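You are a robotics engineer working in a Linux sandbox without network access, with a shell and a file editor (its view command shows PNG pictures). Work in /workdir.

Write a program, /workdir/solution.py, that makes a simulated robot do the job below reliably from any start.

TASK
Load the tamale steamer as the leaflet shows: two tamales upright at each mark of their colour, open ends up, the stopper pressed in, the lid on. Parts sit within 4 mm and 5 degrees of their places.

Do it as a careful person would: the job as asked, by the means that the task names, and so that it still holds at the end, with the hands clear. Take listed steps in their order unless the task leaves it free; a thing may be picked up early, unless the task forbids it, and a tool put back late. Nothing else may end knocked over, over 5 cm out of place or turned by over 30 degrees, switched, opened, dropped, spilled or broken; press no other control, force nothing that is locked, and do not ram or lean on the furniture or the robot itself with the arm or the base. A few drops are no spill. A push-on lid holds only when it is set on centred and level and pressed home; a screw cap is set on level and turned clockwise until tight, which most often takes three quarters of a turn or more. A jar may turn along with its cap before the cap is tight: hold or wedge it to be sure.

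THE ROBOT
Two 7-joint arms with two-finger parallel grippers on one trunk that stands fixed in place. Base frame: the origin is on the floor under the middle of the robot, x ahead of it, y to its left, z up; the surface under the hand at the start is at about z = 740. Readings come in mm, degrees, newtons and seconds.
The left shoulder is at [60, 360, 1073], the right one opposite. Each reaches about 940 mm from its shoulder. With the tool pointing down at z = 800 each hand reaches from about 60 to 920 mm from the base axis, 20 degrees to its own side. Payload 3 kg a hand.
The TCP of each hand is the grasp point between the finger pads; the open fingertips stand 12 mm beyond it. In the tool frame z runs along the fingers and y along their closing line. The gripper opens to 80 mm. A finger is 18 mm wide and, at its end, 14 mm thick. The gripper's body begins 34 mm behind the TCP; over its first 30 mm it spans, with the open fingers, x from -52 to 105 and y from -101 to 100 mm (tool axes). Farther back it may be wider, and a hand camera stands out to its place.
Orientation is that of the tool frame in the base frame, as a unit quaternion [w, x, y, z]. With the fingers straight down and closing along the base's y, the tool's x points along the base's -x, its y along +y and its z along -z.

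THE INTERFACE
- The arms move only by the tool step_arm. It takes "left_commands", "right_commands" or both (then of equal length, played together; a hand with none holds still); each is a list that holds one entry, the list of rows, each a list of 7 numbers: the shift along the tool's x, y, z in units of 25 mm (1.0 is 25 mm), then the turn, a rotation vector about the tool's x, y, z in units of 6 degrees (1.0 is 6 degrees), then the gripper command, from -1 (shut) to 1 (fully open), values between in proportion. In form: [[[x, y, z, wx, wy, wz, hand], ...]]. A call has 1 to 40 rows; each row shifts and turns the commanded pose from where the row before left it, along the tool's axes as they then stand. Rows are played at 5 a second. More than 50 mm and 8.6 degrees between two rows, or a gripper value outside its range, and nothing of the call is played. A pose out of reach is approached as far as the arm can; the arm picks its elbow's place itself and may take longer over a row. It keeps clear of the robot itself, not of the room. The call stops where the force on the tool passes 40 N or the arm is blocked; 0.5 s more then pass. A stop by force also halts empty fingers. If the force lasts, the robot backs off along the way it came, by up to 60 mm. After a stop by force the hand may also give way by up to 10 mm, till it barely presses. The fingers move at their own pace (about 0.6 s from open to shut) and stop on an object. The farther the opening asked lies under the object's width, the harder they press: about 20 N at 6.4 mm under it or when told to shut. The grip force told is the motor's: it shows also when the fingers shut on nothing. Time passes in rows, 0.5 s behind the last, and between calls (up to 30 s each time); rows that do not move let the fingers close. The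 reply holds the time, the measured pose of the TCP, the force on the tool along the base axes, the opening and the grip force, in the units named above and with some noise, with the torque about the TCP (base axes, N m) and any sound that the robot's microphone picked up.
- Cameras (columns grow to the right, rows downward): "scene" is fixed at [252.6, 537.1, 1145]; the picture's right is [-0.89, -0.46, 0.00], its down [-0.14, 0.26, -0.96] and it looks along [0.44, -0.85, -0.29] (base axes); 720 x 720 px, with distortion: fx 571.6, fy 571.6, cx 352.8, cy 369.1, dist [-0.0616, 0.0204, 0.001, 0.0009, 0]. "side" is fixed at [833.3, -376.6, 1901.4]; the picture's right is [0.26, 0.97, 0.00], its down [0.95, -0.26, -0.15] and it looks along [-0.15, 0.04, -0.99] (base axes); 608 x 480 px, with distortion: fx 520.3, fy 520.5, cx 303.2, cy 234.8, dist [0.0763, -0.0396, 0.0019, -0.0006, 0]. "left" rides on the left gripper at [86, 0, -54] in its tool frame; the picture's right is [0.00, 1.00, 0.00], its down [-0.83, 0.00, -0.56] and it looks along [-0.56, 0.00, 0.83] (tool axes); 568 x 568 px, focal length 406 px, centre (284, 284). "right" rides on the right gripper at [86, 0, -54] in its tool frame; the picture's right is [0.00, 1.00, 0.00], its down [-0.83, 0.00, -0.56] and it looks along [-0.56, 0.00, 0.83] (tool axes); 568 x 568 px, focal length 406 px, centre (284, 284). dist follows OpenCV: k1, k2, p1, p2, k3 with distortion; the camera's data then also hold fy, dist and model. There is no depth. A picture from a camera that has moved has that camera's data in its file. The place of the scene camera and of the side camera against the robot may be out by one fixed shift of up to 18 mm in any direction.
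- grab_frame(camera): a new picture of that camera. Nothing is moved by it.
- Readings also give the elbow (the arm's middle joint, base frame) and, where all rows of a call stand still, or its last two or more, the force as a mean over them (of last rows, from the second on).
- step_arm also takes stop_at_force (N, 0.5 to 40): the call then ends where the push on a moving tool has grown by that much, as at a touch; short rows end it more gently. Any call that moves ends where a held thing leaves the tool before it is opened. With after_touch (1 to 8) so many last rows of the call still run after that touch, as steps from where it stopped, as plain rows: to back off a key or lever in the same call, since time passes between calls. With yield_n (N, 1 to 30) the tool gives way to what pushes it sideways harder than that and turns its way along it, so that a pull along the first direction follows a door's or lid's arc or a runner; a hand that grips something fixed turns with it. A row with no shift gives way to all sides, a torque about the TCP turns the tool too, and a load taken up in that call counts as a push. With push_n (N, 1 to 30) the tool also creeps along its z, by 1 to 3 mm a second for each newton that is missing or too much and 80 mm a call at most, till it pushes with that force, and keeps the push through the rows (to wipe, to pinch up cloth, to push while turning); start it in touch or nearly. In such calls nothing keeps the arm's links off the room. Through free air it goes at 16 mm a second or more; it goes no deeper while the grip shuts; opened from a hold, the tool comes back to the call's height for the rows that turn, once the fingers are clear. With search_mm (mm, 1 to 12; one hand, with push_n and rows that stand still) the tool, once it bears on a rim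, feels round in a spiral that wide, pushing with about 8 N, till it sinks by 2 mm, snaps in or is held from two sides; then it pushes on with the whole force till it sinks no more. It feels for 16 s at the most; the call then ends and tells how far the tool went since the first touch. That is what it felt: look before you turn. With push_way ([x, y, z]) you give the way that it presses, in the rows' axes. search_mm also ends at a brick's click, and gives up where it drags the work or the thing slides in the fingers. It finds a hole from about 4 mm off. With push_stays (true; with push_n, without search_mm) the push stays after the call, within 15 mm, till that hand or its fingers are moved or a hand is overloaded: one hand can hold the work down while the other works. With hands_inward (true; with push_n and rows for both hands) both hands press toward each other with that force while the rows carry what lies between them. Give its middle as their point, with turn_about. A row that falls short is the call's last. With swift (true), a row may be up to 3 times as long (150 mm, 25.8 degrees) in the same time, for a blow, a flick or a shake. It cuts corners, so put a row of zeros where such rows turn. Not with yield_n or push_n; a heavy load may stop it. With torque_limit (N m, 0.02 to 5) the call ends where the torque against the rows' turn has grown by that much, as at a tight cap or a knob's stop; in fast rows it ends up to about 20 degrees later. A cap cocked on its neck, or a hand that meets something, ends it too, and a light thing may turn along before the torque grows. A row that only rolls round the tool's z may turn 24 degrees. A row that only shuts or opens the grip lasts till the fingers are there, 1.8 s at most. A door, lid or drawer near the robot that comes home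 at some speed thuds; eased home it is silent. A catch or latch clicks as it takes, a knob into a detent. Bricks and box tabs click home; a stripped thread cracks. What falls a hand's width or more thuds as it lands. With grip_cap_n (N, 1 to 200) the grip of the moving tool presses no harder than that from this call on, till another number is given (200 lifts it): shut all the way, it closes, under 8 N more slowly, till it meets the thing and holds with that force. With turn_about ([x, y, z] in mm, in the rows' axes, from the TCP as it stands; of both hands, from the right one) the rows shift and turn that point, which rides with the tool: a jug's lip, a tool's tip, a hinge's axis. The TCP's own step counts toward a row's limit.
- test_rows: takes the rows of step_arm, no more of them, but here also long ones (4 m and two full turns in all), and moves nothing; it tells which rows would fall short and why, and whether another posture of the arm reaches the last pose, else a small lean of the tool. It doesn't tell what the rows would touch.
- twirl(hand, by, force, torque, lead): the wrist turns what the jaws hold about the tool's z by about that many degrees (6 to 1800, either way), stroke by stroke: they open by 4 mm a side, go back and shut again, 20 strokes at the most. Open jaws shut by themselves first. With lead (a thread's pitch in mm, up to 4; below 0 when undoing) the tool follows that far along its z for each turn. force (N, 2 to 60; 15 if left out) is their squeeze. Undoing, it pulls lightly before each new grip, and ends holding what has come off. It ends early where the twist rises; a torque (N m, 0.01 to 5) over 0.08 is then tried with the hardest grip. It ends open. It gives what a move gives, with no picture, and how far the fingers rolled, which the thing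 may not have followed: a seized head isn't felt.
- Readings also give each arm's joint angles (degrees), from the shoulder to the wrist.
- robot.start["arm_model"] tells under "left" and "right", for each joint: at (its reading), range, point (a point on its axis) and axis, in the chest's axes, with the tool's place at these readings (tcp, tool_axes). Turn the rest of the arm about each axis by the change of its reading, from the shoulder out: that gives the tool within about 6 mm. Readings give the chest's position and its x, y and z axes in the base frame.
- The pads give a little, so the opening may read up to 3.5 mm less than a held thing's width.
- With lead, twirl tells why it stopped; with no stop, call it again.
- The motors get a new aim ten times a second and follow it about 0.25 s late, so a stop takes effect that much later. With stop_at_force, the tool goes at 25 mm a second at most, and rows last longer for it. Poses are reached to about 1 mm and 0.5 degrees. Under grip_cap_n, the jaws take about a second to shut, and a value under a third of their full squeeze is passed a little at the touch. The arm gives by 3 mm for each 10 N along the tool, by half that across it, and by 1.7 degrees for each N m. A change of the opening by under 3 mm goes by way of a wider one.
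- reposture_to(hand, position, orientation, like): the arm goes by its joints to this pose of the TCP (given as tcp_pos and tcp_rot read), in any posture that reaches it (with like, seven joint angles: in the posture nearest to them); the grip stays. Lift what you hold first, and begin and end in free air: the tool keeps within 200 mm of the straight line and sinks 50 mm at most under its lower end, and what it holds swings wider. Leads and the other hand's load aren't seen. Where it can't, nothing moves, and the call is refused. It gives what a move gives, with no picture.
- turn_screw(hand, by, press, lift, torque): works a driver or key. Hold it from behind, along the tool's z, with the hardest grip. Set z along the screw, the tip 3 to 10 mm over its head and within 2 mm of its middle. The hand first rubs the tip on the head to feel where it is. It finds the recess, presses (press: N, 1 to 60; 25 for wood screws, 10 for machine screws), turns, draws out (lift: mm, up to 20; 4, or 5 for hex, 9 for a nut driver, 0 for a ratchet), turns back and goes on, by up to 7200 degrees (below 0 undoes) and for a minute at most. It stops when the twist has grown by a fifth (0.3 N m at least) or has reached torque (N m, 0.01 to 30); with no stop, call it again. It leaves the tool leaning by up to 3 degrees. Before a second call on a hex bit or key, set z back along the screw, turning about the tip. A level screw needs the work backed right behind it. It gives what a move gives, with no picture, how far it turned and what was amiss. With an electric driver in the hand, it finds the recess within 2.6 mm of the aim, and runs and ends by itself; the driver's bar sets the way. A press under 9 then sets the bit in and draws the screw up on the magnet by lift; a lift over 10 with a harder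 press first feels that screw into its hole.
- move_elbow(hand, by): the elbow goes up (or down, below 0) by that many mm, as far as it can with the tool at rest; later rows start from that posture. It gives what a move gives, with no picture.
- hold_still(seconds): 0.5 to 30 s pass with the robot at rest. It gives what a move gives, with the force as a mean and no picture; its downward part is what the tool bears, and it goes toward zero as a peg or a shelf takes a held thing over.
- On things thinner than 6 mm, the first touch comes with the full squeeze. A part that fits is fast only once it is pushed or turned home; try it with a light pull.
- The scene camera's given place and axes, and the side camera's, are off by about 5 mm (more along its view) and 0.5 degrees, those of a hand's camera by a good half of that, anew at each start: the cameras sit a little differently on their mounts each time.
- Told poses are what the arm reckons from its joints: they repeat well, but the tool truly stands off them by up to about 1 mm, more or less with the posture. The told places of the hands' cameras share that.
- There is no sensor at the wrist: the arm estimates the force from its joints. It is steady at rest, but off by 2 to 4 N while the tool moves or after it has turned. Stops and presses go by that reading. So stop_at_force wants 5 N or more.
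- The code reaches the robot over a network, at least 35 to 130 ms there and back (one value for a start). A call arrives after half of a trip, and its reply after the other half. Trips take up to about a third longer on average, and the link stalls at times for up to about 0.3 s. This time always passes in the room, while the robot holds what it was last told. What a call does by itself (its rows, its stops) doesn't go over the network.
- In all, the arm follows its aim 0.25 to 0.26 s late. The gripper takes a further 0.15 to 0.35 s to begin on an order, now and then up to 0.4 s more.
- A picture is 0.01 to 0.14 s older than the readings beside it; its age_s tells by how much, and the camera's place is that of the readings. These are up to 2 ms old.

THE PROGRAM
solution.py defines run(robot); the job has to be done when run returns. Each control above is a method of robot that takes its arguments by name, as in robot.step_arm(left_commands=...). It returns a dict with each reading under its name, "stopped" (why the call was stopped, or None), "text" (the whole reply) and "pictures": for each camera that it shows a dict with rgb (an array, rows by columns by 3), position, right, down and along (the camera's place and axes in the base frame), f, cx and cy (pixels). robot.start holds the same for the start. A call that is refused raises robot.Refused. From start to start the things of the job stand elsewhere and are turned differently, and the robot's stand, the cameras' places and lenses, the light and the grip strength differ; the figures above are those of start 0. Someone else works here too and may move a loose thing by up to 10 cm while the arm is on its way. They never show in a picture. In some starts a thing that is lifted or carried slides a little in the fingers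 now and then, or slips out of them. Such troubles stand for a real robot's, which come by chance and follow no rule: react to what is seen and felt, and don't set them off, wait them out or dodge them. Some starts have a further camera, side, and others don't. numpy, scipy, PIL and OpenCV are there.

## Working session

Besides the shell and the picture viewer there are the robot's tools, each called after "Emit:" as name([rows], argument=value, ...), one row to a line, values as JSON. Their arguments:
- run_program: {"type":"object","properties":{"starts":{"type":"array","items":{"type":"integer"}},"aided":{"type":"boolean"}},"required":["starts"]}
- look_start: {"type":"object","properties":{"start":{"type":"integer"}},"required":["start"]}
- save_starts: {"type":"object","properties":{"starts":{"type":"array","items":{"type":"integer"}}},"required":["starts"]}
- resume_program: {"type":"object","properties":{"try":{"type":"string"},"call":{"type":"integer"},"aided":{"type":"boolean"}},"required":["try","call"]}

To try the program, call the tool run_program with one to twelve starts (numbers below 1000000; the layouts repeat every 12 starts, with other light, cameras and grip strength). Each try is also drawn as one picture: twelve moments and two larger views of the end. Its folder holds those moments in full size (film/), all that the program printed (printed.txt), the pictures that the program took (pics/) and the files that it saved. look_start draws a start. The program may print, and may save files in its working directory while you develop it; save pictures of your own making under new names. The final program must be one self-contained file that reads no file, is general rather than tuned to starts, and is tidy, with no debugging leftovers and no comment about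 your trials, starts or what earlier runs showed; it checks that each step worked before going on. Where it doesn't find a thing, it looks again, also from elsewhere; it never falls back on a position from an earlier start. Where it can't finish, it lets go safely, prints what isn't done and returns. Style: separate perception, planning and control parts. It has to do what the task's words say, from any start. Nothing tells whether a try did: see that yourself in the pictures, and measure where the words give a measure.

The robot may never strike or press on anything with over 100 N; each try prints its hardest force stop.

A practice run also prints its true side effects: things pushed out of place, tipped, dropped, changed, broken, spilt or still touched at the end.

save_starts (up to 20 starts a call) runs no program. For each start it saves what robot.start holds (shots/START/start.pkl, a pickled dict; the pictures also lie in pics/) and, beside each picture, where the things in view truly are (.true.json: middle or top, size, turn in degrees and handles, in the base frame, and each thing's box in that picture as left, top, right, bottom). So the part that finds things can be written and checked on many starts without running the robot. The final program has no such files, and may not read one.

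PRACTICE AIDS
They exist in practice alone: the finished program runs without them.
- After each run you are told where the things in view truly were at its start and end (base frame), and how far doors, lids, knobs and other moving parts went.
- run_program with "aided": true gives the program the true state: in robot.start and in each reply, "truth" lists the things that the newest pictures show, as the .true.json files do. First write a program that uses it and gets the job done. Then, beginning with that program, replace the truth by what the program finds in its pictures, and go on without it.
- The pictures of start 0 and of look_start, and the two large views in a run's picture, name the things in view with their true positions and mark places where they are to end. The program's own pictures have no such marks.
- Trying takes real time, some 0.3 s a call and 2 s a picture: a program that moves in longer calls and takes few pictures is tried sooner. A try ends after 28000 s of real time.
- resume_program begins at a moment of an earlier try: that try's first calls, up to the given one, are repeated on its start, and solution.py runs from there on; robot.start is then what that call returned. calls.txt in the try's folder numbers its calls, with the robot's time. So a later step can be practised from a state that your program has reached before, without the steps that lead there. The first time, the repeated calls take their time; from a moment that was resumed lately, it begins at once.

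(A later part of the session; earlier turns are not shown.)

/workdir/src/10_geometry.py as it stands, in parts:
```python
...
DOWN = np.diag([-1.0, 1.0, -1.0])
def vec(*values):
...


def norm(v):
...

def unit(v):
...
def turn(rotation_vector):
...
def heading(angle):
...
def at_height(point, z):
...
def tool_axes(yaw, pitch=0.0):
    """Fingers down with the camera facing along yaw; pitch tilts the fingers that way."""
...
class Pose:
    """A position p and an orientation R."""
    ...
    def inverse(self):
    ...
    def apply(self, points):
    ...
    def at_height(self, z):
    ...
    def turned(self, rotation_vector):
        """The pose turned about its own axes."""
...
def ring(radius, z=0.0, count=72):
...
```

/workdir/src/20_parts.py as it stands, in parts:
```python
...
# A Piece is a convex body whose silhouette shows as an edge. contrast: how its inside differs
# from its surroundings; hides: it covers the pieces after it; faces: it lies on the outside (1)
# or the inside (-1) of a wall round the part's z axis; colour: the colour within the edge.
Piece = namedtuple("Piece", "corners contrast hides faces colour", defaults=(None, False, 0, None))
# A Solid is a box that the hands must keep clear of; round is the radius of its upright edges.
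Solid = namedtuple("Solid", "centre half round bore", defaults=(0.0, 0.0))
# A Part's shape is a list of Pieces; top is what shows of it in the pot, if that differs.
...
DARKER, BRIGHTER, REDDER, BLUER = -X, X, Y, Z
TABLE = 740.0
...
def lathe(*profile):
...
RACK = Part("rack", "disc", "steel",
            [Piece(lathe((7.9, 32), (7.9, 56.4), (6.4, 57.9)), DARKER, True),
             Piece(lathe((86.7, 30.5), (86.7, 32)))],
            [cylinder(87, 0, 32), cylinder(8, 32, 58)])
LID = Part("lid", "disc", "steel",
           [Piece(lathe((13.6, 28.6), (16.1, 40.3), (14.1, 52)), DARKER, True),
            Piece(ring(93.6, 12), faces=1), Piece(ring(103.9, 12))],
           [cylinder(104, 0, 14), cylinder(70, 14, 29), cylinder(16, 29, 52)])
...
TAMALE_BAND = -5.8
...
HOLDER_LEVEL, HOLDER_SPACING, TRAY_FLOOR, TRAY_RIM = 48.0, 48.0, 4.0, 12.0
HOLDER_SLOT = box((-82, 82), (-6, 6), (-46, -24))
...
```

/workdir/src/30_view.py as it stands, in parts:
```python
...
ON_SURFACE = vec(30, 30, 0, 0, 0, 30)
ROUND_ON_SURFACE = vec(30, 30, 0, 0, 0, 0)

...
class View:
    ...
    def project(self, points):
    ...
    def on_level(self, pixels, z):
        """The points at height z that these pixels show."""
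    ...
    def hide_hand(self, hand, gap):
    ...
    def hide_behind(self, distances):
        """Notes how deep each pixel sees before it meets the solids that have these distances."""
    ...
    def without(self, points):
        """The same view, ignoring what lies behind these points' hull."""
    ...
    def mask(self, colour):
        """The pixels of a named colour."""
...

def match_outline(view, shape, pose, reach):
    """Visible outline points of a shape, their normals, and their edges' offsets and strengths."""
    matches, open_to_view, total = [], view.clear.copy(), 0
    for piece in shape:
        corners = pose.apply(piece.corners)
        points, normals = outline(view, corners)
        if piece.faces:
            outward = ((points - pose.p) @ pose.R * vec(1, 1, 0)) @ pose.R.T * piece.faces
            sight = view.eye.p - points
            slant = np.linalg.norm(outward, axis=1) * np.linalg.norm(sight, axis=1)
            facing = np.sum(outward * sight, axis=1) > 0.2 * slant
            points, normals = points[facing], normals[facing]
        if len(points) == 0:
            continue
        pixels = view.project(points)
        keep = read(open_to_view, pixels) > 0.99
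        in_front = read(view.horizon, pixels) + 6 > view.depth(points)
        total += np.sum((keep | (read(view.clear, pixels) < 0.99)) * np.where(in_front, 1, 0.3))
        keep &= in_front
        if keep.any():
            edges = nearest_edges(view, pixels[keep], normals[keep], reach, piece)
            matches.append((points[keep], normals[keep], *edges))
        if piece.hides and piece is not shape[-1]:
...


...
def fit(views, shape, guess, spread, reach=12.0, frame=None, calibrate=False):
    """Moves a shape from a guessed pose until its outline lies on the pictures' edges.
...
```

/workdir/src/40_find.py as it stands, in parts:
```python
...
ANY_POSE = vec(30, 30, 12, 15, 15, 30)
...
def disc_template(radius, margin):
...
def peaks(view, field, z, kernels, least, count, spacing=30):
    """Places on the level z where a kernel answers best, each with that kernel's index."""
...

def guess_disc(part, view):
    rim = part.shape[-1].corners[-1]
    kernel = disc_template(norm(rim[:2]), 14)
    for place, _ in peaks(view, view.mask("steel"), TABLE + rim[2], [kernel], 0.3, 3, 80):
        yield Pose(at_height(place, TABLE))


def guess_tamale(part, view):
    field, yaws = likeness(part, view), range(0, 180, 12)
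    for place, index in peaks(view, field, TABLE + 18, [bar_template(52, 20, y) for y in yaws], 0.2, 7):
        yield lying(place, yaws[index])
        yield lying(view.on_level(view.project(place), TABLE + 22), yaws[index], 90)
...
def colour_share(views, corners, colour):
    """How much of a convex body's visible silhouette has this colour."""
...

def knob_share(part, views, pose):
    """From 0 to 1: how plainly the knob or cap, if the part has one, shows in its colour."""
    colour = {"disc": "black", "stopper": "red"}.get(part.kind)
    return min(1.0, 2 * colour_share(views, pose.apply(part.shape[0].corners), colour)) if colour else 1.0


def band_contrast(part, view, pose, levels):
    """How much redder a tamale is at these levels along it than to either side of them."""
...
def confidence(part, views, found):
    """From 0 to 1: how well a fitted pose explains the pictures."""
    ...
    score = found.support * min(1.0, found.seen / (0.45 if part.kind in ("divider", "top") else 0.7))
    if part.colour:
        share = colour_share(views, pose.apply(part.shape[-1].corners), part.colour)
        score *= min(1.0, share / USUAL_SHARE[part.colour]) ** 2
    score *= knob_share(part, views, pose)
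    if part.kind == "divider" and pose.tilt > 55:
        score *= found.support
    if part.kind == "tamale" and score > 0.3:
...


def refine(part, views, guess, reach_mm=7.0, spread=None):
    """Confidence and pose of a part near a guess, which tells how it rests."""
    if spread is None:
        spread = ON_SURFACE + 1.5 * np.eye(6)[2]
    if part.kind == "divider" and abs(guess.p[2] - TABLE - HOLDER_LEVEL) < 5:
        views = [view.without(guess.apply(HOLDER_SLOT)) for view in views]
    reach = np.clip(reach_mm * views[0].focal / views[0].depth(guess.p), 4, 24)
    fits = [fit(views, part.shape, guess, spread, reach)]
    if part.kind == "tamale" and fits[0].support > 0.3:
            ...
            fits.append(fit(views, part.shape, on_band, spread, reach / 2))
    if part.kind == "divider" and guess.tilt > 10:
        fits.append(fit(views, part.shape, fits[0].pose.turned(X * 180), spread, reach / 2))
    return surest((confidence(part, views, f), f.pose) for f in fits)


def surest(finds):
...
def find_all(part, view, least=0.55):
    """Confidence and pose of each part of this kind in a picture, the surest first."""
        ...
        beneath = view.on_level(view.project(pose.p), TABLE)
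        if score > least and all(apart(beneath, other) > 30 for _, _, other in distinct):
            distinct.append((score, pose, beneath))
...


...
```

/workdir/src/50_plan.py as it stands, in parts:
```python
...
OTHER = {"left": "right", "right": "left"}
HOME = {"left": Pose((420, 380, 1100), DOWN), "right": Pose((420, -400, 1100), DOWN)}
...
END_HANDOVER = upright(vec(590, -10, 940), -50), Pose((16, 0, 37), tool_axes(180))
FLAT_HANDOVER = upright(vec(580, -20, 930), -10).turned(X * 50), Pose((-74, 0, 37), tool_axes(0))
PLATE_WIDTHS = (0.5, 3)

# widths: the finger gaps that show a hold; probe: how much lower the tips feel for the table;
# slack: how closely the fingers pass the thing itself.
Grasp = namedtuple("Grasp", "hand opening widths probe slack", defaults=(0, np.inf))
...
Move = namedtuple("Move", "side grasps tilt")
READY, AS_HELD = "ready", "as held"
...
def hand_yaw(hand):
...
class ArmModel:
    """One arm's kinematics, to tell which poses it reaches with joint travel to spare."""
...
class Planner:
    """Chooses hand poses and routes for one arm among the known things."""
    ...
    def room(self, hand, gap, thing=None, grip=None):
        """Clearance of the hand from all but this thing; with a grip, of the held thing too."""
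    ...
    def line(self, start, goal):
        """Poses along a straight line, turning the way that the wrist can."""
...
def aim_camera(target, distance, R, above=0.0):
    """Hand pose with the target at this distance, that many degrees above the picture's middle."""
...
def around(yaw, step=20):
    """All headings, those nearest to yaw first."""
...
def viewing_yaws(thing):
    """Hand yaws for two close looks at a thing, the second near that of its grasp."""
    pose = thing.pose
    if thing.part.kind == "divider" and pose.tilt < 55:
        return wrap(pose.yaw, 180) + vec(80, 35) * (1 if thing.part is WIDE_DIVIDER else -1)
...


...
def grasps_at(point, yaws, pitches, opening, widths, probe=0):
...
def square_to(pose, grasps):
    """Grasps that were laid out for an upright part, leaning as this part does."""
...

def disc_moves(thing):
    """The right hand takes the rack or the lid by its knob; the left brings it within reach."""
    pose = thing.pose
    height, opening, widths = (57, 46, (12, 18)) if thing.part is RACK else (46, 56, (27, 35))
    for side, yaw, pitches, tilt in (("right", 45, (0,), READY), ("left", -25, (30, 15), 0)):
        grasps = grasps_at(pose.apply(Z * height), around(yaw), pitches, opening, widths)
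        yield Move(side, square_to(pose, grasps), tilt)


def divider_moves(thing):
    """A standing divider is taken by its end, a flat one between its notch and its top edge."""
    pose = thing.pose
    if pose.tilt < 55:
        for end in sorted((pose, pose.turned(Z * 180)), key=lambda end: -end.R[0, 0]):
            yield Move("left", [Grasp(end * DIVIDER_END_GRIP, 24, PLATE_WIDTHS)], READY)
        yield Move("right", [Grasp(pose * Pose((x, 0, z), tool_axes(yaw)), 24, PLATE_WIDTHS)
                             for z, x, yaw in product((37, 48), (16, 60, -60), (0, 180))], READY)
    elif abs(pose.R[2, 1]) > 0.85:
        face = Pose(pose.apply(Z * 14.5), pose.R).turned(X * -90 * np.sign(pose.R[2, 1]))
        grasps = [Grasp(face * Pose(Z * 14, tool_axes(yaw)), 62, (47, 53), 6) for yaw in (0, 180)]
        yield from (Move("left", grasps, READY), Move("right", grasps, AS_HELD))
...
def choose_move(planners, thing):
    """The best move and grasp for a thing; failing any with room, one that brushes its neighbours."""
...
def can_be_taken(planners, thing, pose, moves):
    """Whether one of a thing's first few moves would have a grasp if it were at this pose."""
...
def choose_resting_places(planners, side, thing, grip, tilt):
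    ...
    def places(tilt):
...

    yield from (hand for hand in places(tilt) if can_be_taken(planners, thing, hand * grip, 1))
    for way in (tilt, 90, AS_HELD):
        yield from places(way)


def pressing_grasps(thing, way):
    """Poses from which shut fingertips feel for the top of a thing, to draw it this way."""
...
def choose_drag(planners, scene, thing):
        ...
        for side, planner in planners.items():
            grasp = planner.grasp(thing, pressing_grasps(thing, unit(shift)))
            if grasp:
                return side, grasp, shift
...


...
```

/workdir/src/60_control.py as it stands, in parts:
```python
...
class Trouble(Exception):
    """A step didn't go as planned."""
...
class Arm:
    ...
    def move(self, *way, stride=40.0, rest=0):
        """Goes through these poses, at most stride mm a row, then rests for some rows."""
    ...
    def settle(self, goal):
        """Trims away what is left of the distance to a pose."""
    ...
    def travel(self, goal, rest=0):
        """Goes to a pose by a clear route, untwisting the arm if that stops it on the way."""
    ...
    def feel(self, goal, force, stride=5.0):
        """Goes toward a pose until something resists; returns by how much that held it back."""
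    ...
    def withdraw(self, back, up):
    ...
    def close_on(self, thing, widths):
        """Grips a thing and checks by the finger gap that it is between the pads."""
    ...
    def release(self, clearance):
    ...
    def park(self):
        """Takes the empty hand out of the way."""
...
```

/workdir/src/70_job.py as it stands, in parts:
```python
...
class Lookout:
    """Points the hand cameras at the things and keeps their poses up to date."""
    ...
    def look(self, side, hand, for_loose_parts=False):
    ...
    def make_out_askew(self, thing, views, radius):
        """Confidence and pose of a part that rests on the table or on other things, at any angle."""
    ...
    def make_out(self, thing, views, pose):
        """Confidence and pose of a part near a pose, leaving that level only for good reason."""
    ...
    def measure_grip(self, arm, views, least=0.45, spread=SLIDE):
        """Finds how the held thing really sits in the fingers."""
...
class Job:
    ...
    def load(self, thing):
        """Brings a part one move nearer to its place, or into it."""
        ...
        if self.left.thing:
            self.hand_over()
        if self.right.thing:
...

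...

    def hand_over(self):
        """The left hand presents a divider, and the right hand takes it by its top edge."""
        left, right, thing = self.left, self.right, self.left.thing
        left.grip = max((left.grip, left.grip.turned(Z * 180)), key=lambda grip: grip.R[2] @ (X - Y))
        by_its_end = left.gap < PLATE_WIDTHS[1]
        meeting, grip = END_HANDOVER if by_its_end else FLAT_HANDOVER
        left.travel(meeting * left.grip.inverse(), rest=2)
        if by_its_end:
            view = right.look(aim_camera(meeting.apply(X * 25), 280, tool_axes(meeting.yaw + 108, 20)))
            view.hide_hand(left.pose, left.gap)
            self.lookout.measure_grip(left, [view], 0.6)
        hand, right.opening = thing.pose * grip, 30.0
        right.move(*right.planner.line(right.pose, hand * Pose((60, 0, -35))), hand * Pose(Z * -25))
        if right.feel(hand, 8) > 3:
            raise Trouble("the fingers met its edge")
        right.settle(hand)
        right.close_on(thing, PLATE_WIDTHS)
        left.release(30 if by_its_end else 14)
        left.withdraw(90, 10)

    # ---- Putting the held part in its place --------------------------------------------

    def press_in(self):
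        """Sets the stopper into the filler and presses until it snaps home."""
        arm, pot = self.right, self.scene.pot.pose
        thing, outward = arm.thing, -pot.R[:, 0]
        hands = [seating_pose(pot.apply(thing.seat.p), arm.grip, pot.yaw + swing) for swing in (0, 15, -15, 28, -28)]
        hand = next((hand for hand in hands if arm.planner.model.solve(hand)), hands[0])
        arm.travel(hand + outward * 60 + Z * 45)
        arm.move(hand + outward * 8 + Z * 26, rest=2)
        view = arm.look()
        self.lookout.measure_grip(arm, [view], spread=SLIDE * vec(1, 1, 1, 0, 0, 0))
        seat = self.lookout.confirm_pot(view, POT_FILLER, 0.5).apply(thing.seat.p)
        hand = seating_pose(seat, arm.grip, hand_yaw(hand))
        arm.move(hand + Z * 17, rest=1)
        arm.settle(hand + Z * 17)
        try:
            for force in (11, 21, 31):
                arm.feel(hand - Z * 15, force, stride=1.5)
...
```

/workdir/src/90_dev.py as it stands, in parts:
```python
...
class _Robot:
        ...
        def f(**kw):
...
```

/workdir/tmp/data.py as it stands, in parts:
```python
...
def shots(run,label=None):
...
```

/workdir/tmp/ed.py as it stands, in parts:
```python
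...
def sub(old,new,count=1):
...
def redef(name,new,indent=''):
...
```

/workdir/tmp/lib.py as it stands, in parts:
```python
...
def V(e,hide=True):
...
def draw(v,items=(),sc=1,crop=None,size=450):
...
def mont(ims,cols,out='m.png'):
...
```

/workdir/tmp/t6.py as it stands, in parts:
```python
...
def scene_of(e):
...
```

View /workdir/tmp/m.png

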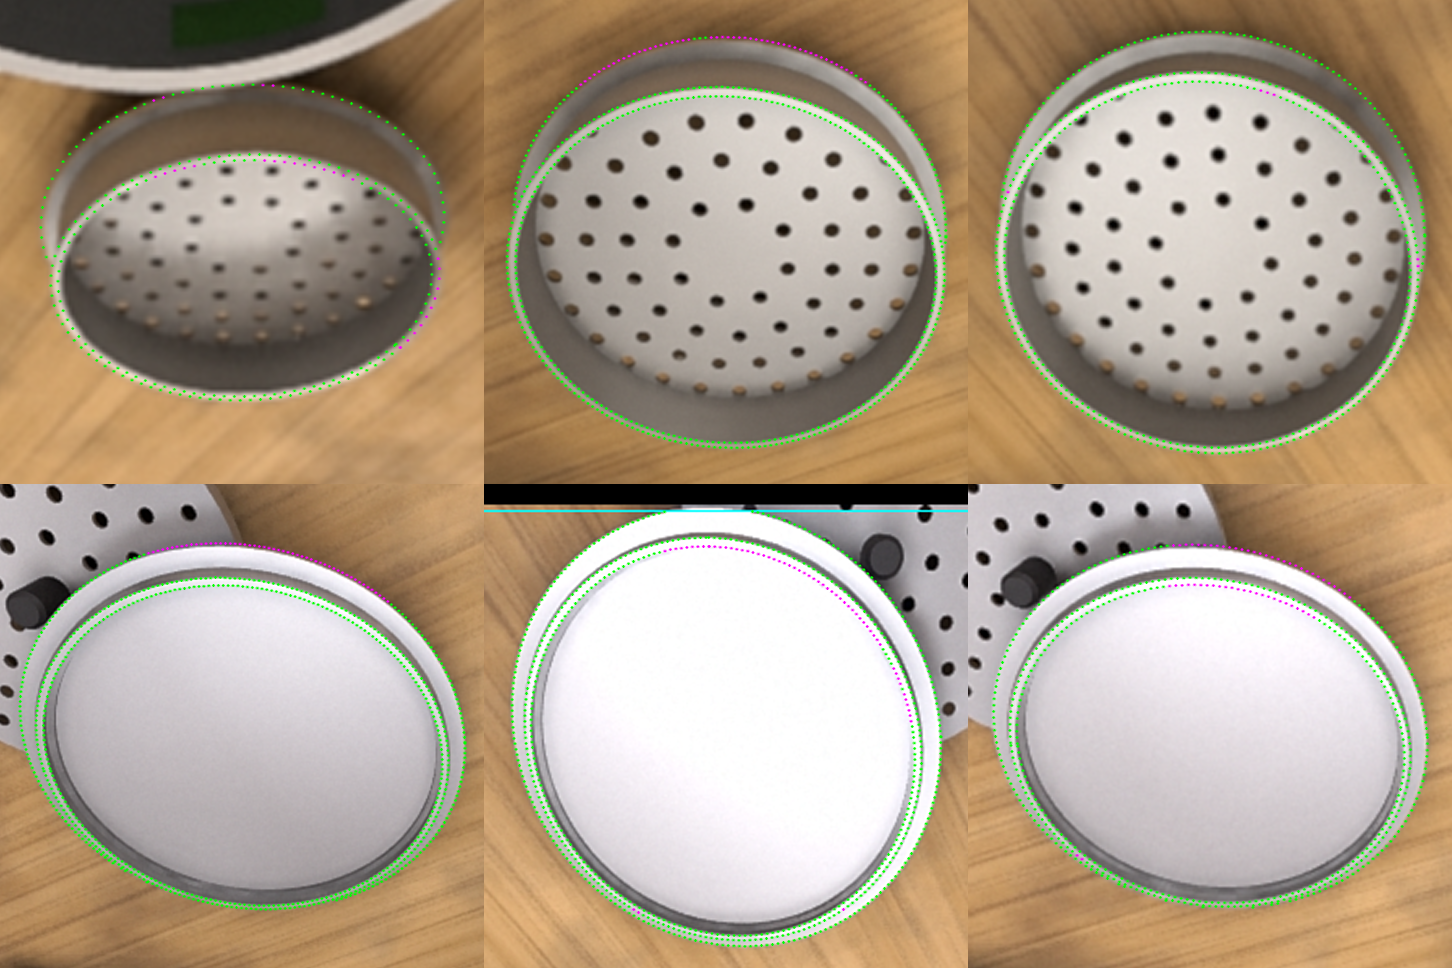

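```bash
cd /workdir/tmp; cat > e.py <<'E'
from ed import *
sub('''# from its surroundings; hides: it covers the pieces after it; faces: it lies on the outside (1)
# or the inside (-1) of a wall round the part's z axis; colour: the colour within the edge.
Piece = namedtuple("Piece", "corners contrast hides faces colour", defaults=(None, False, 0, None))''',
'''# from its surroundings; hides: it covers the pieces after it; faces: it lies on the outside (1)
# or the inside (-1) of a wall round the part's z axis; side: it shows only from above (1) or
# from below (-1) the part; colour: the colour within the edge.
Piece = namedtuple("Piece", "corners contrast hides faces side colour",
                   defaults=(None, False, 0, 0, None))''')
sub('''            [Piece(lathe((7.9, 32), (7.9, 56.4), (6.4, 57.9)), DARKER, True),
''','''            [Piece(lathe((7.9, 32), (7.9, 56.4), (6.4, 57.9)), DARKER, True, side=1),
             Piece(ring(77.5), DARKER, side=-1), Piece(ring(80.5), BRIGHTER, True, side=-1),
''')
sub('''(14.1, 52)), DARKER, True),
            Piece(ring(93.6, 12), faces=1), Piece(ring(103.9, 12))],''','''(14.1, 52)), DARKER, True, side=1),
            Piece(ring(92.0), DARKER, side=-1), Piece(ring(95.0), BRIGHTER, True, side=-1),
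            Piece(ring(93.6, 12), faces=1, side=1), Piece(ring(103.9, 12))],''')
sub('''def match_outline(view, shape, pose, reach):''','''def turned_toward(view, piece, pose):
    return piece.side * (pose.inverse().apply(view.eye.p)[2] - piece.corners[0, 2]) >= 0


def match_outline(view, shape, pose, reach):''')
sub('''    for piece in shape:
        corners = pose.apply(piece.corners)
''','''    for piece in (piece for piece in shape if turned_toward(view, piece, pose)):
        corners = pose.apply(piece.corners)
''')
redef('guess_disc','''
def guess_disc(part, view):
    """The rack or the lid stands upright, or on its knob with one edge up."""
    rim, height = part.shape[-1].corners[-1], part.shape[0].corners[-1, 2]
    kernel = disc_template(norm(rim[:2]), 14)
    for place, _ in peaks(view, view.mask("steel"), TABLE + rim[2], [kernel], 0.3, 3, 80):
        yield Pose(at_height(place, TABLE))
        middle = view.on_level(view.project(place), TABLE + height - rim[2])
        for axis in (X * 180, *(heading(yaw) * 160 for yaw in range(0, 360, 45))):
            yield Pose(middle, turn(axis)) * Pose(Z * -rim[2])
''')
redef('knob_share','''
def knob_share(part, views, pose):
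    """From 0 to 1: how plainly the knob or cap, where there should be one, shows in its colour."""
    colour, knob = {"disc": "black", "stopper": "red"}.get(part.kind), part.shape[0]
    views = [view for view in views if colour and turned_toward(view, knob, pose)]
    return min(1.0, 2 * colour_share(views, pose.apply(knob.corners), colour)) if views else 1.0
''')
sub('''    if part.colour:
        share =''','''    mirrors_table = part.kind == "disc" and 40 < pose.tilt < 140
    if part.colour and not mirrors_table:
        share =''')
sub('''    if part.kind == "divider" and pose.tilt > 55:
        score *= found.support''','''    if part.kind in ("disc", "divider") and pose.tilt > 55:
        score *= found.support''')
sub('''    if spread is None:
        spread = ON_SURFACE + 1.5 * np.eye(6)[2]
''','''    if spread is None:
        spread = ON_SURFACE + 1.5 * np.eye(6)[2]
    if part.kind == "disc" and guess.tilt > 10:
        spread = ANY_POSE
        guess = fit(views, part.shape, guess, spread, 24).pose
''')
sub('''    if part.kind == "divider" and guess.tilt > 10:
        fits.append(fit(views, part.shape, fits[0].pose.turned(X * 180), spread, reach / 2))
''','''    if part.kind in ("disc", "divider") and guess.tilt > 10:
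        middle = Pose(Z * part.shape[-1].corners[-1, 2] * (part.kind == "disc"))
        flipped = (fits[0].pose * middle).turned(X * 180) * middle.inverse()
        fits.append(fit(views, part.shape, flipped, spread, reach / 2))
''')
redef('disc_moves','''
def disc_moves(thing):
    """The right hand loads the rack or the lid by its knob; upside down it is taken by its skirt."""
    pose, is_rack = thing.pose, thing.part is RACK
    if pose.tilt < 90:
        height, opening, widths = (57, 46, (12, 18)) if is_rack else (46, 56, (27, 35))
        top, offsets = pose * Pose(Z * height), [0]
        ways = ("right", (0,), READY), ("left", (30, 15, -30), 0), ("right", (30, -30), 0)
    else:
        depth, radius = (6, 79) if is_rack else (-2, 93.5)
        top, offsets = (pose * Pose(Z * depth)).turned(X * 180), [radius, -radius]
        opening, widths = 20, (0.5, 6)
        ways = ("left", (0,), READY), ("right", (0, 30, -30), 180), ("left", (30, -30), 180)
    for side, pitches, tilt in ways:
        yaws = around(45 if side == "right" else -25)
        grasps = square_to(top, grasps_at(top.p, yaws, pitches, opening, widths))
        yield Move(side, [grasp._replace(hand=grasp.hand * Pose(Y * offset))
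                          for grasp, offset in product(grasps, offsets)
                          if abs(grasp.hand.R[2, 1]) < 0.45], tilt)
''')
sub('''    yield from (hand for hand in places(tilt) if can_be_taken(planners, thing, hand * grip, 1))
    for way in (tilt, 90, AS_HELD):
''','''    ways = [180 * (grip.R[2, 2] > 0)] if thing.part.kind == "disc" else [tilt, 90, AS_HELD]
    yield from (hand for hand in places(ways[0]) if can_be_taken(planners, thing, hand * grip, 1))
    for way in ways:
''')
sub('''            grasp = planner.grasp(thing, pressing_grasps(thing, unit(shift)))
''','''            stroke = np.linspace(-14 * Z, shift + unit(shift) * 25 - 14 * Z, 4)
            grasp = planner.grasp(thing, [
                grasp for grasp in pressing_grasps(thing, unit(shift))
                if all(planner.room(grasp.hand + step, 0, thing) > 2 for step in stroke)])
''')
sub('''PLATE_WIDTHS = (0.5, 3)
''','''PLATE_WIDTHS = (0.5, 3)
# An upturned rack or lid changes hands on edge at this place, its knob toward the right hand.
DISC_HANDOVER = Pose((520, 20, 960), tool_axes(-90, 90))
''')
redef('hand_over','''
    def hand_over(self):
        """The left hand presents a part, and the right hand takes it as loading needs it."""
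        left, right, thing = self.left, self.right, self.left.thing
        grasp = self.present_disc() if thing.part.kind == "disc" else self.present_divider()
        hand, right.opening = grasp.hand, grasp.opening
        right.move(*right.planner.line(right.pose, hand * Pose((60, 0, -35))), hand * Pose(Z * -25))
        if right.feel(hand, 8) > 3:
            raise Trouble("the fingers met its edge")
        right.settle(hand)
        right.close_on(thing, grasp.widths)
        left.release(30 if left.gap < 10 else 14)
        left.withdraw(90, 10)
        left.park()

    def present_divider(self):
        """Holds out a divider with its top edge free; returns the grasp for the right hand."""
        left, right = self.left, self.right
        left.grip = max((left.grip, left.grip.turned(Z * 180)), key=lambda grip: grip.R[2] @ (X - Y))
        by_its_end = left.gap < PLATE_WIDTHS[1]
        meeting, grip = END_HANDOVER if by_its_end else FLAT_HANDOVER
        left.travel(meeting * left.grip.inverse(), rest=2)
        if by_its_end:
            view = right.look(aim_camera(meeting.apply(X * 25), 280, tool_axes(meeting.yaw + 108, 20)))
            view.hide_hand(left.pose, left.gap)
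            self.lookout.measure_grip(left, [view], 0.6)
        return Grasp(left.thing.pose * grip, 30, PLATE_WIDTHS)

    def present_disc(self):
        """Holds out a rack or lid with its knob free; returns the grasp for the right hand."""
        left, thing, facing = self.left, self.left.thing, tool_axes(90, 90)
        left.travel(DISC_HANDOVER * Pose(-left.grip.p), rest=2)
        views = [self.right.look(aim_camera(thing.pose.p, 330, tool_axes(yaw, 35))) for yaw in (115, 75)]
        self.lookout.measure_grip(left, views, 0.55, ANY_POSE)
        height, opening, widths = KNOB_GRIPS[thing.part.name]
        square = turn(np.degrees(np.cross(thing.pose.R[:, 2], facing[:, 2]))) @ facing
        return Grasp(Pose(thing.pose.apply(Z * height), square), opening, widths)
''','    ')
sub('''        height, opening, widths = (57, 46, (12, 18)) if is_rack else (46, 56, (27, 35))
''','''        height, opening, widths = KNOB_GRIPS[thing.part.name]
''')
sub('''    pose, is_rack = thing.pose, thing.part is RACK
''','''    pose = thing.pose
''')
sub('(6, 79) if is_rack else (-2, 93.5)','SKIRT_GRIPS[thing.part.name]')
sub('''# An upturned rack''','''# Height, opening and finger gaps for a grip on a knob; depth and radius for one on a skirt.
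KNOB_GRIPS = {RACK.name: (57, 46, (12, 18)), LID.name: (46, 56, (27, 35))}
SKIRT_GRIPS = {RACK.name: (6, 79), LID.name: (-2, 93.5)}
# An upturned rack''')
E
python3 e.py; cat > a.py <<'E'
from lib import *
from t6 import scene_of
import time
def rep(part,v,sc=None):
    t0=time.time(); R=find_all(part,v,.5); T=[t for t in v.e['truth'] or [] if ('lid' if part is LID else 'rack') in t['name']]
    c=T and vec(*T[0]['centre']); inv=T and (abs(v.project(c)-284)<200).all()
    o=[(round(s,2),round(p.tilt),round(norm(p.apply(Z*27)-c)) if T else None) for s,p in R]
    if inv or o: print(' ',v.e['n'],part.name,'in' if inv else 'out',T and T[0]['tilt'],o,'%.1fs'%(time.time()-t0))
for run,lo,hi in (('024_start6',36,63),('024_start5',31,70),('024_start2',76,90)):
    print(run)
    for e in shots(run):
        if lo<=e['n']<=hi:
            v=V(e); v.hide_behind(scene_of(e).distances_from_steamer)
            for part in (LID,RACK): rep(part,v)
E
python3 a.py 2>&1 | head -80
```

```text
024_start6
  36 lid in 172 [] 3.2s
  36 rack out 0 [(0.74, 172, 113), (0.57, 29, 577), (0.56, 29, 582)] 1.7s
  38 lid in 172 [(0.53, 174, 3)] 2.2s
  40 lid in 172 [] 1.7s
  40 rack in 0 [(0.75, 0, 2), (0.65, 172, 114), (0.51, 33, 583)] 2.0s
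  42 lid in 172 [(0.63, 177, 4)] 2.4s
  42 rack in 0 [(0.54, 0, 2)] 2.1s
  44 lid out 172 [(0.7, 176, 5)] 1.6s
  44 rack out 0 [(0.54, 163, 119)] 2.0s
  46 lid in 172 [(0.55, 174, 16), (0.51, 42, 424)] 2.3s
  48 lid in 172 [(0.77, 172, 1), (0.63, 38, 113)] 1.5s
  48 rack in 0 [(0.65, 172, 162)] 1.4s
  50 lid in 172 [(0.72, 172, 1)] 1.8s
  50 rack out 0 [(0.78, 172, 151)] 1.6s
  55 lid in 172 [(0.82, 172, 1), (0.66, 0, 99)] 2.2s
  55 rack in 0 [(0.77, 31, 572), (0.72, 0, 1)] 1.8s
024_start5
  33 lid out 0 [(0.97, 0, 2), (0.51, 25, 751)] 2.0s
  35 lid in 0 [(1.0, 0, 2), (0.63, 180, 332)] 1.9s
  35 rack in 180 [(0.85, 179, 2), (0.52, 28, 383)] 1.9s
  37 lid in 0 [(0.98, 0, 2)] 2.4s
  39 lid in 0 [(0.96, 0, 2), (0.69, 4, 372)] 2.1s
  39 rack in 180 [(0.76, 0, 34), (0.7, 179, 3)] 1.8s
  41 lid in 0 [(0.93, 0, 2), (0.63, 180, 279), (0.51, 39, 220)] 2.4s
  41 rack in 180 [(1.0, 180, 3)] 2.3s
  43 lid out 0 [(1.0, 0, 3), (0.59, 180, 292)] 2.6s
  43 rack in 180 [(0.97, 180, 3)] 2.2s
  45 lid in 0 [(0.96, 0, 3), (0.67, 180, 274)] 2.9s
  45 rack in 180 [(1.0, 180, 3)] 2.1s
  47 lid out 0 [(0.61, 180, 332)] 1.3s
  47 rack in 180 [(0.99, 179, 3)] 1.1s
  49 lid in 0 [(0.97, 0, 2), (0.57, 163, 318)] 3.5s
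  49 rack out 180 [(0.83, 180, 3)] 2.1s
  51 lid in 0 [(0.96, 0, 4), (0.67, 180, 273)] 2.1s
  51 rack in 180 [(0.98, 180, 3), (0.55, 4, 232)] 1.9s
  53 lid in 0 [(1.0, 0, 3)] 1.7s
  53 rack out 180 [(0.51, 47, 278)] 1.7s
  55 lid in 0 [] 2.0s
  62 lid in 0 [(0.98, 0, 3)] 2.9s
  62 rack in 180 [(0.98, 179, 4)] 2.5s
  64 lid in 0 [(0.96, 0, 4), (0.7, 180, 265)] 3.1s
  64 rack in 180 [(1.0, 180, 4), (0.61, 4, 230)] 2.8s
  66 lid out 0 [(0.91, 0, 3), (0.65, 180, 340)] 2.7s
  66 rack in 180 [] 1.4s
  68 lid in 0 [(0.84, 0, 3), (0.72, 180, 310)] 1.9s
  68 rack in 180 [] 1.8s
024_start2
  76 lid in 74 [] 2.8s
  78 lid in 74 [] 2.6s
  80 lid in 74 [(0.52, 30, 184)] 2.5s
  80 rack out 0 [(0.77, 26, 796), (0.64, 24, 791)] 1.7s
  82 lid in 74 [] 2.8s
  82 rack out 0 [(0.52, 27, 809)] 2.3s
  84 lid in 74 [(0.67, 23, 661), (0.61, 4, 326)] 2.2s
  84 rack in 0 [(1.0, 0, 3), (0.57, 25, 23)] 2.3s
  86 lid in 74 [] 2.1s
```

```bash
cd /workdir/tmp; cat > e.py <<'E'
from ed import *
sub('''        spread = ANY_POSE
        guess = fit(views, part.shape, guess, spread, 24).pose
''','''        spread, whole = ANY_POSE, np.vstack([piece.corners for piece in part.shape])
        guess = fit(views, [Piece(whole, BLUER if guess.tilt > 140 else None)], guess, spread, 24).pose
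        reach_mm = 4
''')
sub('''        if score > least and all(apart''','''        lowest = min(pose.apply(piece.corners)[:, 2].min() for piece in part.shape)
        if score > least and abs(lowest - TABLE - 4) < 10 and all(apart''')
E
python3 e.py; python3 a.py 2>&1 | head -80
```

```text
024_start6
  36 lid in 172 [(0.84, 172, 1)] 1.9s
  38 lid in 172 [(0.53, 174, 3)] 1.8s
  40 lid in 172 [(0.79, 172, 1)] 1.5s
  40 rack in 0 [(0.75, 0, 2)] 1.6s
  42 lid in 172 [(0.66, 173, 1)] 1.7s
  42 rack in 0 [(0.54, 0, 2)] 1.5s
  44 lid out 172 [(0.74, 178, 2)] 1.2s
  46 lid in 172 [(0.91, 172, 1)] 1.8s
  48 lid in 172 [(0.78, 172, 1)] 1.2s
  48 rack in 0 [] 1.0s
  50 lid in 172 [(0.74, 172, 1)] 1.3s
  53 lid out 172 [(0.64, 176, 4)] 0.9s
  55 lid in 172 [(0.82, 172, 1)] 1.6s
  55 rack in 0 [(0.72, 0, 1)] 1.2s
024_start5
  33 lid out 0 [(0.97, 0, 2)] 1.4s
  35 lid in 0 [(1.0, 0, 2)] 1.4s
  35 rack in 180 [(0.86, 179, 3)] 1.3s
  37 lid in 0 [(0.99, 0, 2)] 1.6s
  39 lid in 0 [(0.97, 0, 3), (0.65, 8, 325)] 1.5s
  39 rack in 180 [(0.76, 0, 34)] 1.2s
  41 lid in 0 [(0.94, 0, 2)] 1.6s
  41 rack in 180 [(1.0, 180, 3)] 1.4s
  43 lid out 0 [(1.0, 0, 3)] 2.1s
  43 rack in 180 [] 1.8s
  45 lid in 0 [(0.96, 0, 3)] 1.7s
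  45 rack in 180 [] 1.1s
  47 rack in 180 [(0.99, 179, 3)] 0.6s
  49 lid in 0 [(0.97, 0, 2)] 1.7s
  49 rack out 180 [(0.84, 180, 3)] 1.5s
  51 lid in 0 [(0.97, 0, 3)] 1.4s
  51 rack in 180 [(0.98, 180, 3)] 1.4s
  53 lid in 0 [(1.0, 0, 3)] 1.9s
  55 lid in 0 [] 1.4s
  62 lid in 0 [(0.98, 0, 3)] 1.8s
  62 rack in 180 [(0.98, 179, 4)] 1.7s
  64 lid in 0 [(0.97, 0, 4)] 1.7s
  64 rack in 180 [] 1.5s
  66 lid out 0 [(0.91, 0, 3)] 2.0s
  66 rack in 180 [] 1.2s
  68 lid in 0 [(0.86, 0, 3)] 2.3s
  68 rack in 180 [] 2.0s
024_start2
  76 lid in 74 [(0.6, 25, 726)] 2.2s
  78 lid in 74 [] 1.6s
  80 lid in 74 [(0.6, 24, 720)] 1.4s
  82 lid in 74 [] 1.6s
  84 lid in 74 [] 1.7s
  84 rack in 0 [(1.0, 0, 3)] 1.6s
  86 lid in 74 [] 1.8s
```

```bash
cd /workdir/tmp; cat > e.py <<'E'
from ed import *
sub('''    if part.kind in ("disc", "divider") and guess.tilt > 10:
''','''    if guess.tilt > 10 and (part.kind == "divider" or part.kind == "disc" and len(views) > 1):
''')
E
python3 e.py; cat > b.py <<'E'
from lib import *
from t6 import scene_of
import time
st=pickle.load(open('../shots/0/start.pkl','rb'))
for run,ns,nm in (('024_start2',(80,82,84),'lid'),('024_start6',(38,40,42),'lid'),('024_start5',(43,45,47),'rack'),('024_start4',(67,69,71),'rack'),('024_start4',(93,95,97),'rack')):
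    es=[e for e in shots(run) if e['n'] in ns]; sc=scene_of(es[0]); vs=[V(e) for e in es]
    for v in vs: v.hide_behind(sc.distances_from_steamer)
    L=Lookout(sc,None); th=getattr(sc,nm); t0=time.time(); s,p=L.make_out_askew(th,vs,200)
    T=[(t['centre'],t['tilt']) for e in es for t in e['truth'] if nm in t['name']][:1]
    print(run,nm,round(s,2),p and (p.apply(Z*27),round(p.tilt)),T,round(time.time()-t0))
    if s<.6: continue
    th.pose=p; print('  single',[round(L.make_out(th,[v],p)[0],2) for v in vs])
    P={k:Planner(ArmModel(st,k),sc,HOME[OTHER[k]].p) for k in OTHER}; m,g=choose_move(P,th)
    print('  ',m and (m.side,m.tilt,g.hand.p,round(hand_yaw(g.hand)),g.hand.R[:,2]))
E
python3 b.py; python3 t3.py | cut -c1-220 | head -30
```

```text
024_start2 lid 0.32 (array([ 682.07, -209.36,  841.24]), 71) [([678.0, -208.0, 844.0], 74)] 10
024_start6 lid 0.67 (array([544.36,  16.01, 767.96]), 172) [([544.0, 16.0, 767.0], 172)] 9
  single [0.51, 0.79, 0.66]
   ('left', 'ready', array([587.33, 101.47, 788.78]), -25, array([-0.14, -0.03, -0.99]))
024_start5 rack 0.99 (array([577.97,  12.27, 772.03]), 180) [([578.0, 12.0, 769.0], 180)] 9
  single [0.97, 1.0, 0.99]
   ('left', 'ready', array([611.36,  83.8 , 793.27]), -25, array([-0.,  0., -1.]))
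024_start4 rack 0.84 (array([703.79, -76.57, 823.12]), 57) [([702.0, -75.0, 824.0], 57)] 8
  single [0.95, 0.36, 0.18]
   ('right', 'ready', array([684.81, -59.89, 839.29]), -26, array([ 0.63, -0.56, -0.54]))
024_start4 rack 0.0 None [([440.0, -375.0, 769.0], 0)] 10
0 rest 500,-60/59 t0 501,-60/155 xmin 543 li:r-25,r45>drag left 160 34 5s
1 rest 500,-60/59 t0 501,-60/155 xmin 559 li:r-25,r15>drag left 178 18 2s
2 rest 500,-60/59 t0 501,-60/155 xmin 524 li:r-25,r45>l-25/30 1s
3 rest 500,-60/59 t0 501,-60/155 xmin 566 co:r89,r169>r-11/17 li:r-25,r15>drag left -171 18 3s
4 rest 500,-60/59 t0 501,-60/155 xmin 542 li:r-25,r15>drag left 176 59 8s
5 rest 500,-60/59 t0 501,-60/155 xmin 611 li:r-25,r15>drag left 156 35 6s
6 rest 500,-60/59 t0 501,-60/155 xmin 526 li:r5,r45>l-25/30 2s
7 rest 500,-60/59 t0 501,-60/155 xmin 574 li:r-25,r45>drag left 170 18 2s
8 rest 500,-60/59 t0 501,-60/155 xmin 568 li:r-25,r15>drag left -173 35 4s
9 rest 500,-60/59 t0 501,-60/155 xmin 562 co:r87,r167>r-13/36 li:r-25,r15>drag left -173 35 5s
10 rest 500,-60/59 t0 501,-60/155 xmin 610 co:r102,r121>r1/36 li:r-25,r15>drag left -172 18 2s
11 rest 500,-60/59 t0 501,-60/155 xmin 601 co:r95,r175>r-5/17 li:r-25,r15>drag left -173 35 4s
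```

```bash
cd /workdir/tmp; cat > e.py <<'E'
from ed import *
sub('Piece(ring(77.5), DARKER, side=-1), ','')
sub('Piece(ring(92.0), DARKER, side=-1), ','')
E
python3 e.py; cat > c.py <<'E'
from lib import *
from t6 import scene_of
es=[e for e in shots('024_start2') if e['n'] in (78,80,82,84)]; sc=scene_of(es[0]); vs=[V(e) for e in es]
for v in vs: v.hide_behind(sc.distances_from_steamer)
best=max((fit(vs,LID.shape,Pose((678,-208,844),turn(heading(a)*74))*Pose(Z*-26),ANY_POSE,6) for a in range(230,280,5)),key=lambda f:f.support)
print(best.pose.apply(Z*26),best.pose.tilt,best[1:],[(round(f.support,2),round(f.seen,2),round(knob_share(LID,[v],best.pose),2)) for v in vs for f in [fit([v],LID.shape,best.pose,np.zeros(6),0)]])
mont([draw(v,[(LID.shape,best.pose)],sc=.9) for v in vs],2)
E
python3 c.py
```

```text
[ 679.56 -209.15  845.02] 73.30741833571194 (np.float64(0.8832611786245428), np.float64(0.9386026817219477)) [(np.float64(0.98), np.float64(0.96), 1.0), (np.float64(0.95), np.float64(0.91), 1.0), (np.float64(0.96), np.float64(0.97), 1.0), (np.float64(0.51), np.float64(0.88), 1.0)]
```

View /workdir/tmp/m.png

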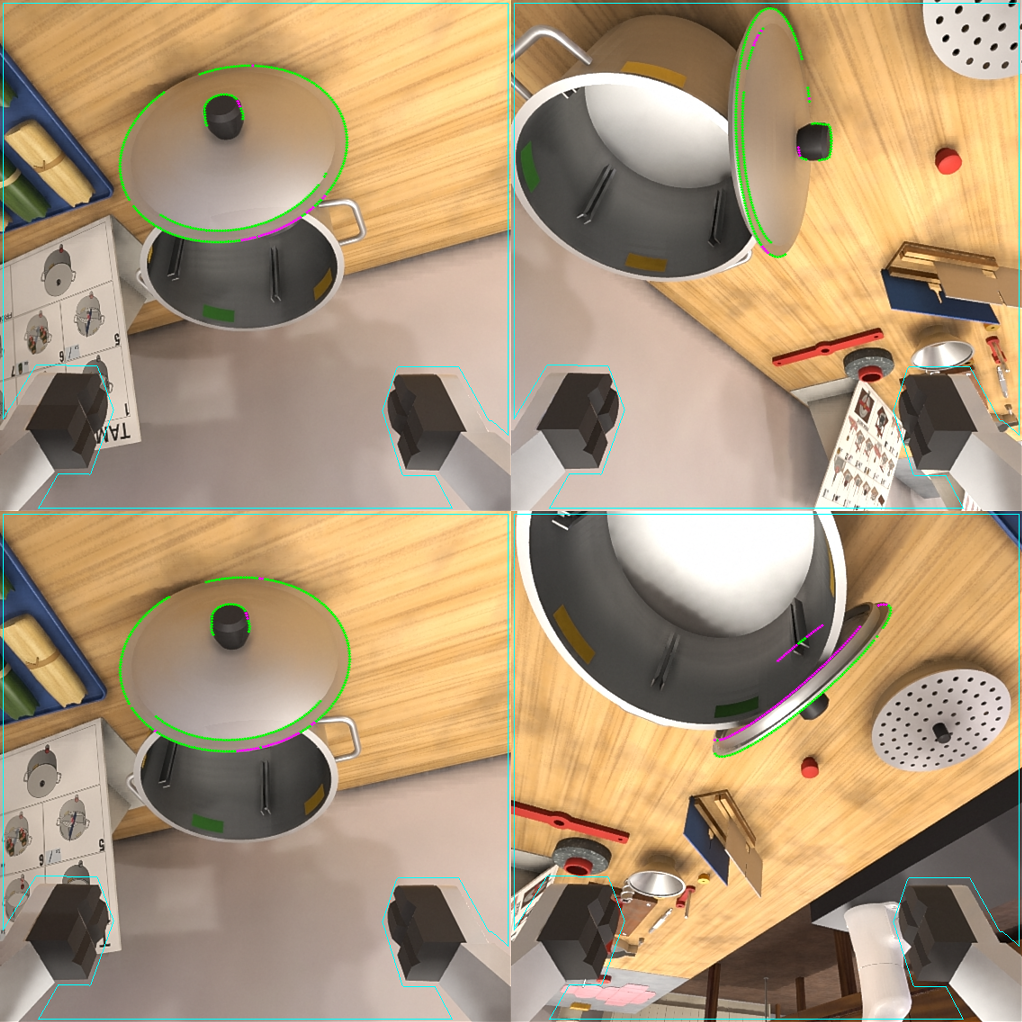

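```bash
cd /workdir/tmp; cat > e.py <<'E'
from ed import *
redef('refine','''
def second_guesses(part, views, pose):
    """Poses that a first fit is easily mistaken for."""
    if part.kind == "tamale":
        levels = np.arange(-24.0, 25.0)
        band = pose.apply(Z * levels[band_contrast(part, views[0], pose, levels).argmax()])
        for way in (pose.R, pose.turned(Y * 180).R):
            yield Pose(band - way[:, 2] * TAMALE_BAND, way)
    elif part.kind == "divider" and pose.tilt > 10:
        yield pose.turned(X * 180)
    elif part.kind == "disc" and pose.tilt > 10:
        whole = Piece(np.vstack([piece.corners for piece in part.shape]), BLUER)
        yield from (pose, fit(views, [whole], pose, ANY_POSE, 24).pose)
        if len(views) > 1:
            yield pose * Pose(Z * 2 * part.shape[-1].corners[-1, 2], DOWN)


def refine(part, views, guess, reach_mm=7.0, spread=NEAR_SURFACE):
    """Confidence and pose of a part near a guess, which tells how it rests."""
    if part.kind == "disc" and guess.tilt > 10:
        spread = ANY_POSE
    if part.kind == "divider" and abs(guess.p[2] - TABLE - HOLDER_LEVEL) < 5:
        views = [view.without(guess.apply(HOLDER_SLOT)) for view in views]
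    reach = np.clip(reach_mm * views[0].focal / views[0].depth(guess.p), 4, 24)
    fits = [fit(views, part.shape, guess, spread, reach)]
    for other in second_guesses(part, views, fits[0].pose) if fits[0].support > 0.3 else ():
        other = other if spread is ANY_POSE else other.at_height(guess.p[2])
        fits.append(fit(views, part.shape, other, spread, reach / 2))
    return surest((confidence(part, views, f), f.pose) for f in fits)
''')
sub('ROUND_ON_SURFACE = vec(30, 30, 0, 0, 0, 0)','NEAR_SURFACE = vec(30, 30, 1.5, 0, 0, 30)')
sub('''    if part.kind in ("disc", "divider") and pose.tilt > 55:''','''    if pose.tilt > {"divider": 55, "disc": 90}.get(part.kind, 180):''')
E
python3 e.py; python3 b.py; python3 a.py | grep -E 'lid.*172|rack.*180|74' | cut -c1-70 | paste - - 
```

```text
024_start2 lid 0.84 (array([ 678.67, -208.92,  845.24]), 73) [([678.0, -208.0, 844.0], 74)] 9
  single [0.95, 0.98, 0.55]
   ('right', 'ready', array([ 661.3 , -203.46,  850.69]), 163, array([ 0.91, -0.29, -0.29]))
024_start6 lid 0.6 (array([545.06,  16.47, 771.43]), 173) [([544.0, 16.0, 767.0], 172)] 9
  single [0.68, 0.82, 0.44]
   ('left', 'ready', array([587.72, 101.62, 794.09]), -25, array([-0.12, -0.02, -0.99]))
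024_start5 rack 0.99 (array([578.01,  12.33, 772.44]), 180) [([578.0, 12.0, 769.0], 180)] 10
  single [0.99, 1.0, 0.98]
   ('left', 'ready', array([611.37,  83.85, 793.75]), -25, array([ 0.,  0., -1.]))
024_start4 rack 0.92 (array([703.79, -76.57, 823.12]), 57) [([702.0, -75.0, 824.0], 57)] 7
  single [0.98, 1.0, 0.98]
   ('right', 'ready', array([684.81, -59.89, 839.29]), -26, array([ 0.63, -0.56, -0.54]))
024_start4 rack 0.07 (array([867.57, -28.17, 778.41]), 159) [([440.0, -375.0, 769.0], 0)] 7
  36 lid in 172 [(0.74, 172, 1)] 1.1s	  38 lid in 172 [(0.68, 173, 5)] 1.7s
  40 lid in 172 [(0.82, 172, 1)] 1.2s	  42 lid in 172 [] 1.3s
  44 lid out 172 [(0.59, 157, 8), (0.5, 168, 6)] 0.8s	  46 lid in 172 [(0.91, 172, 1)] 1.7s
  48 lid in 172 [(0.88, 172, 3)] 0.9s	  50 lid in 172 [(0.65, 172, 1)] 1.2s
  55 lid in 172 [(0.65, 173, 2)] 1.5s	  31 rack out 180 [(0.99, 179, 314)] 0.8s
  33 rack out 180 [(0.52, 171, 287)] 0.8s	  35 rack in 180 [(1.0, 179, 3)] 1.7s
  37 rack out 180 [(0.54, 171, 288)] 1.2s	  39 rack in 180 [(0.76, 0, 34)] 1.8s
  41 rack in 180 [(1.0, 180, 3)] 2.0s	  43 rack in 180 [(0.99, 179, 3)] 2.4s
  45 rack in 180 [] 1.5s	  47 rack in 180 [(0.98, 179, 3)] 1.1s
  49 rack out 180 [(0.72, 158, 4)] 2.0s	  51 rack in 180 [(0.99, 179, 3)] 1.6s
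  53 rack out 180 [(0.8, 171, 300)] 1.4s	  62 rack in 180 [(0.97, 180, 4)] 2.3s
  64 rack in 180 [] 2.3s	  66 rack in 180 [(0.97, 179, 4)] 2.0s
  68 rack in 180 [(0.97, 179, 4)] 1.5s	  76 lid in 74 [] 1.6s
  78 lid in 74 [] 1.6s	  80 lid in 74 [] 1.9s
  82 lid in 74 [] 1.5s	  84 lid in 74 [] 2.1s
  86 lid in 74 [] 1.3s	
```

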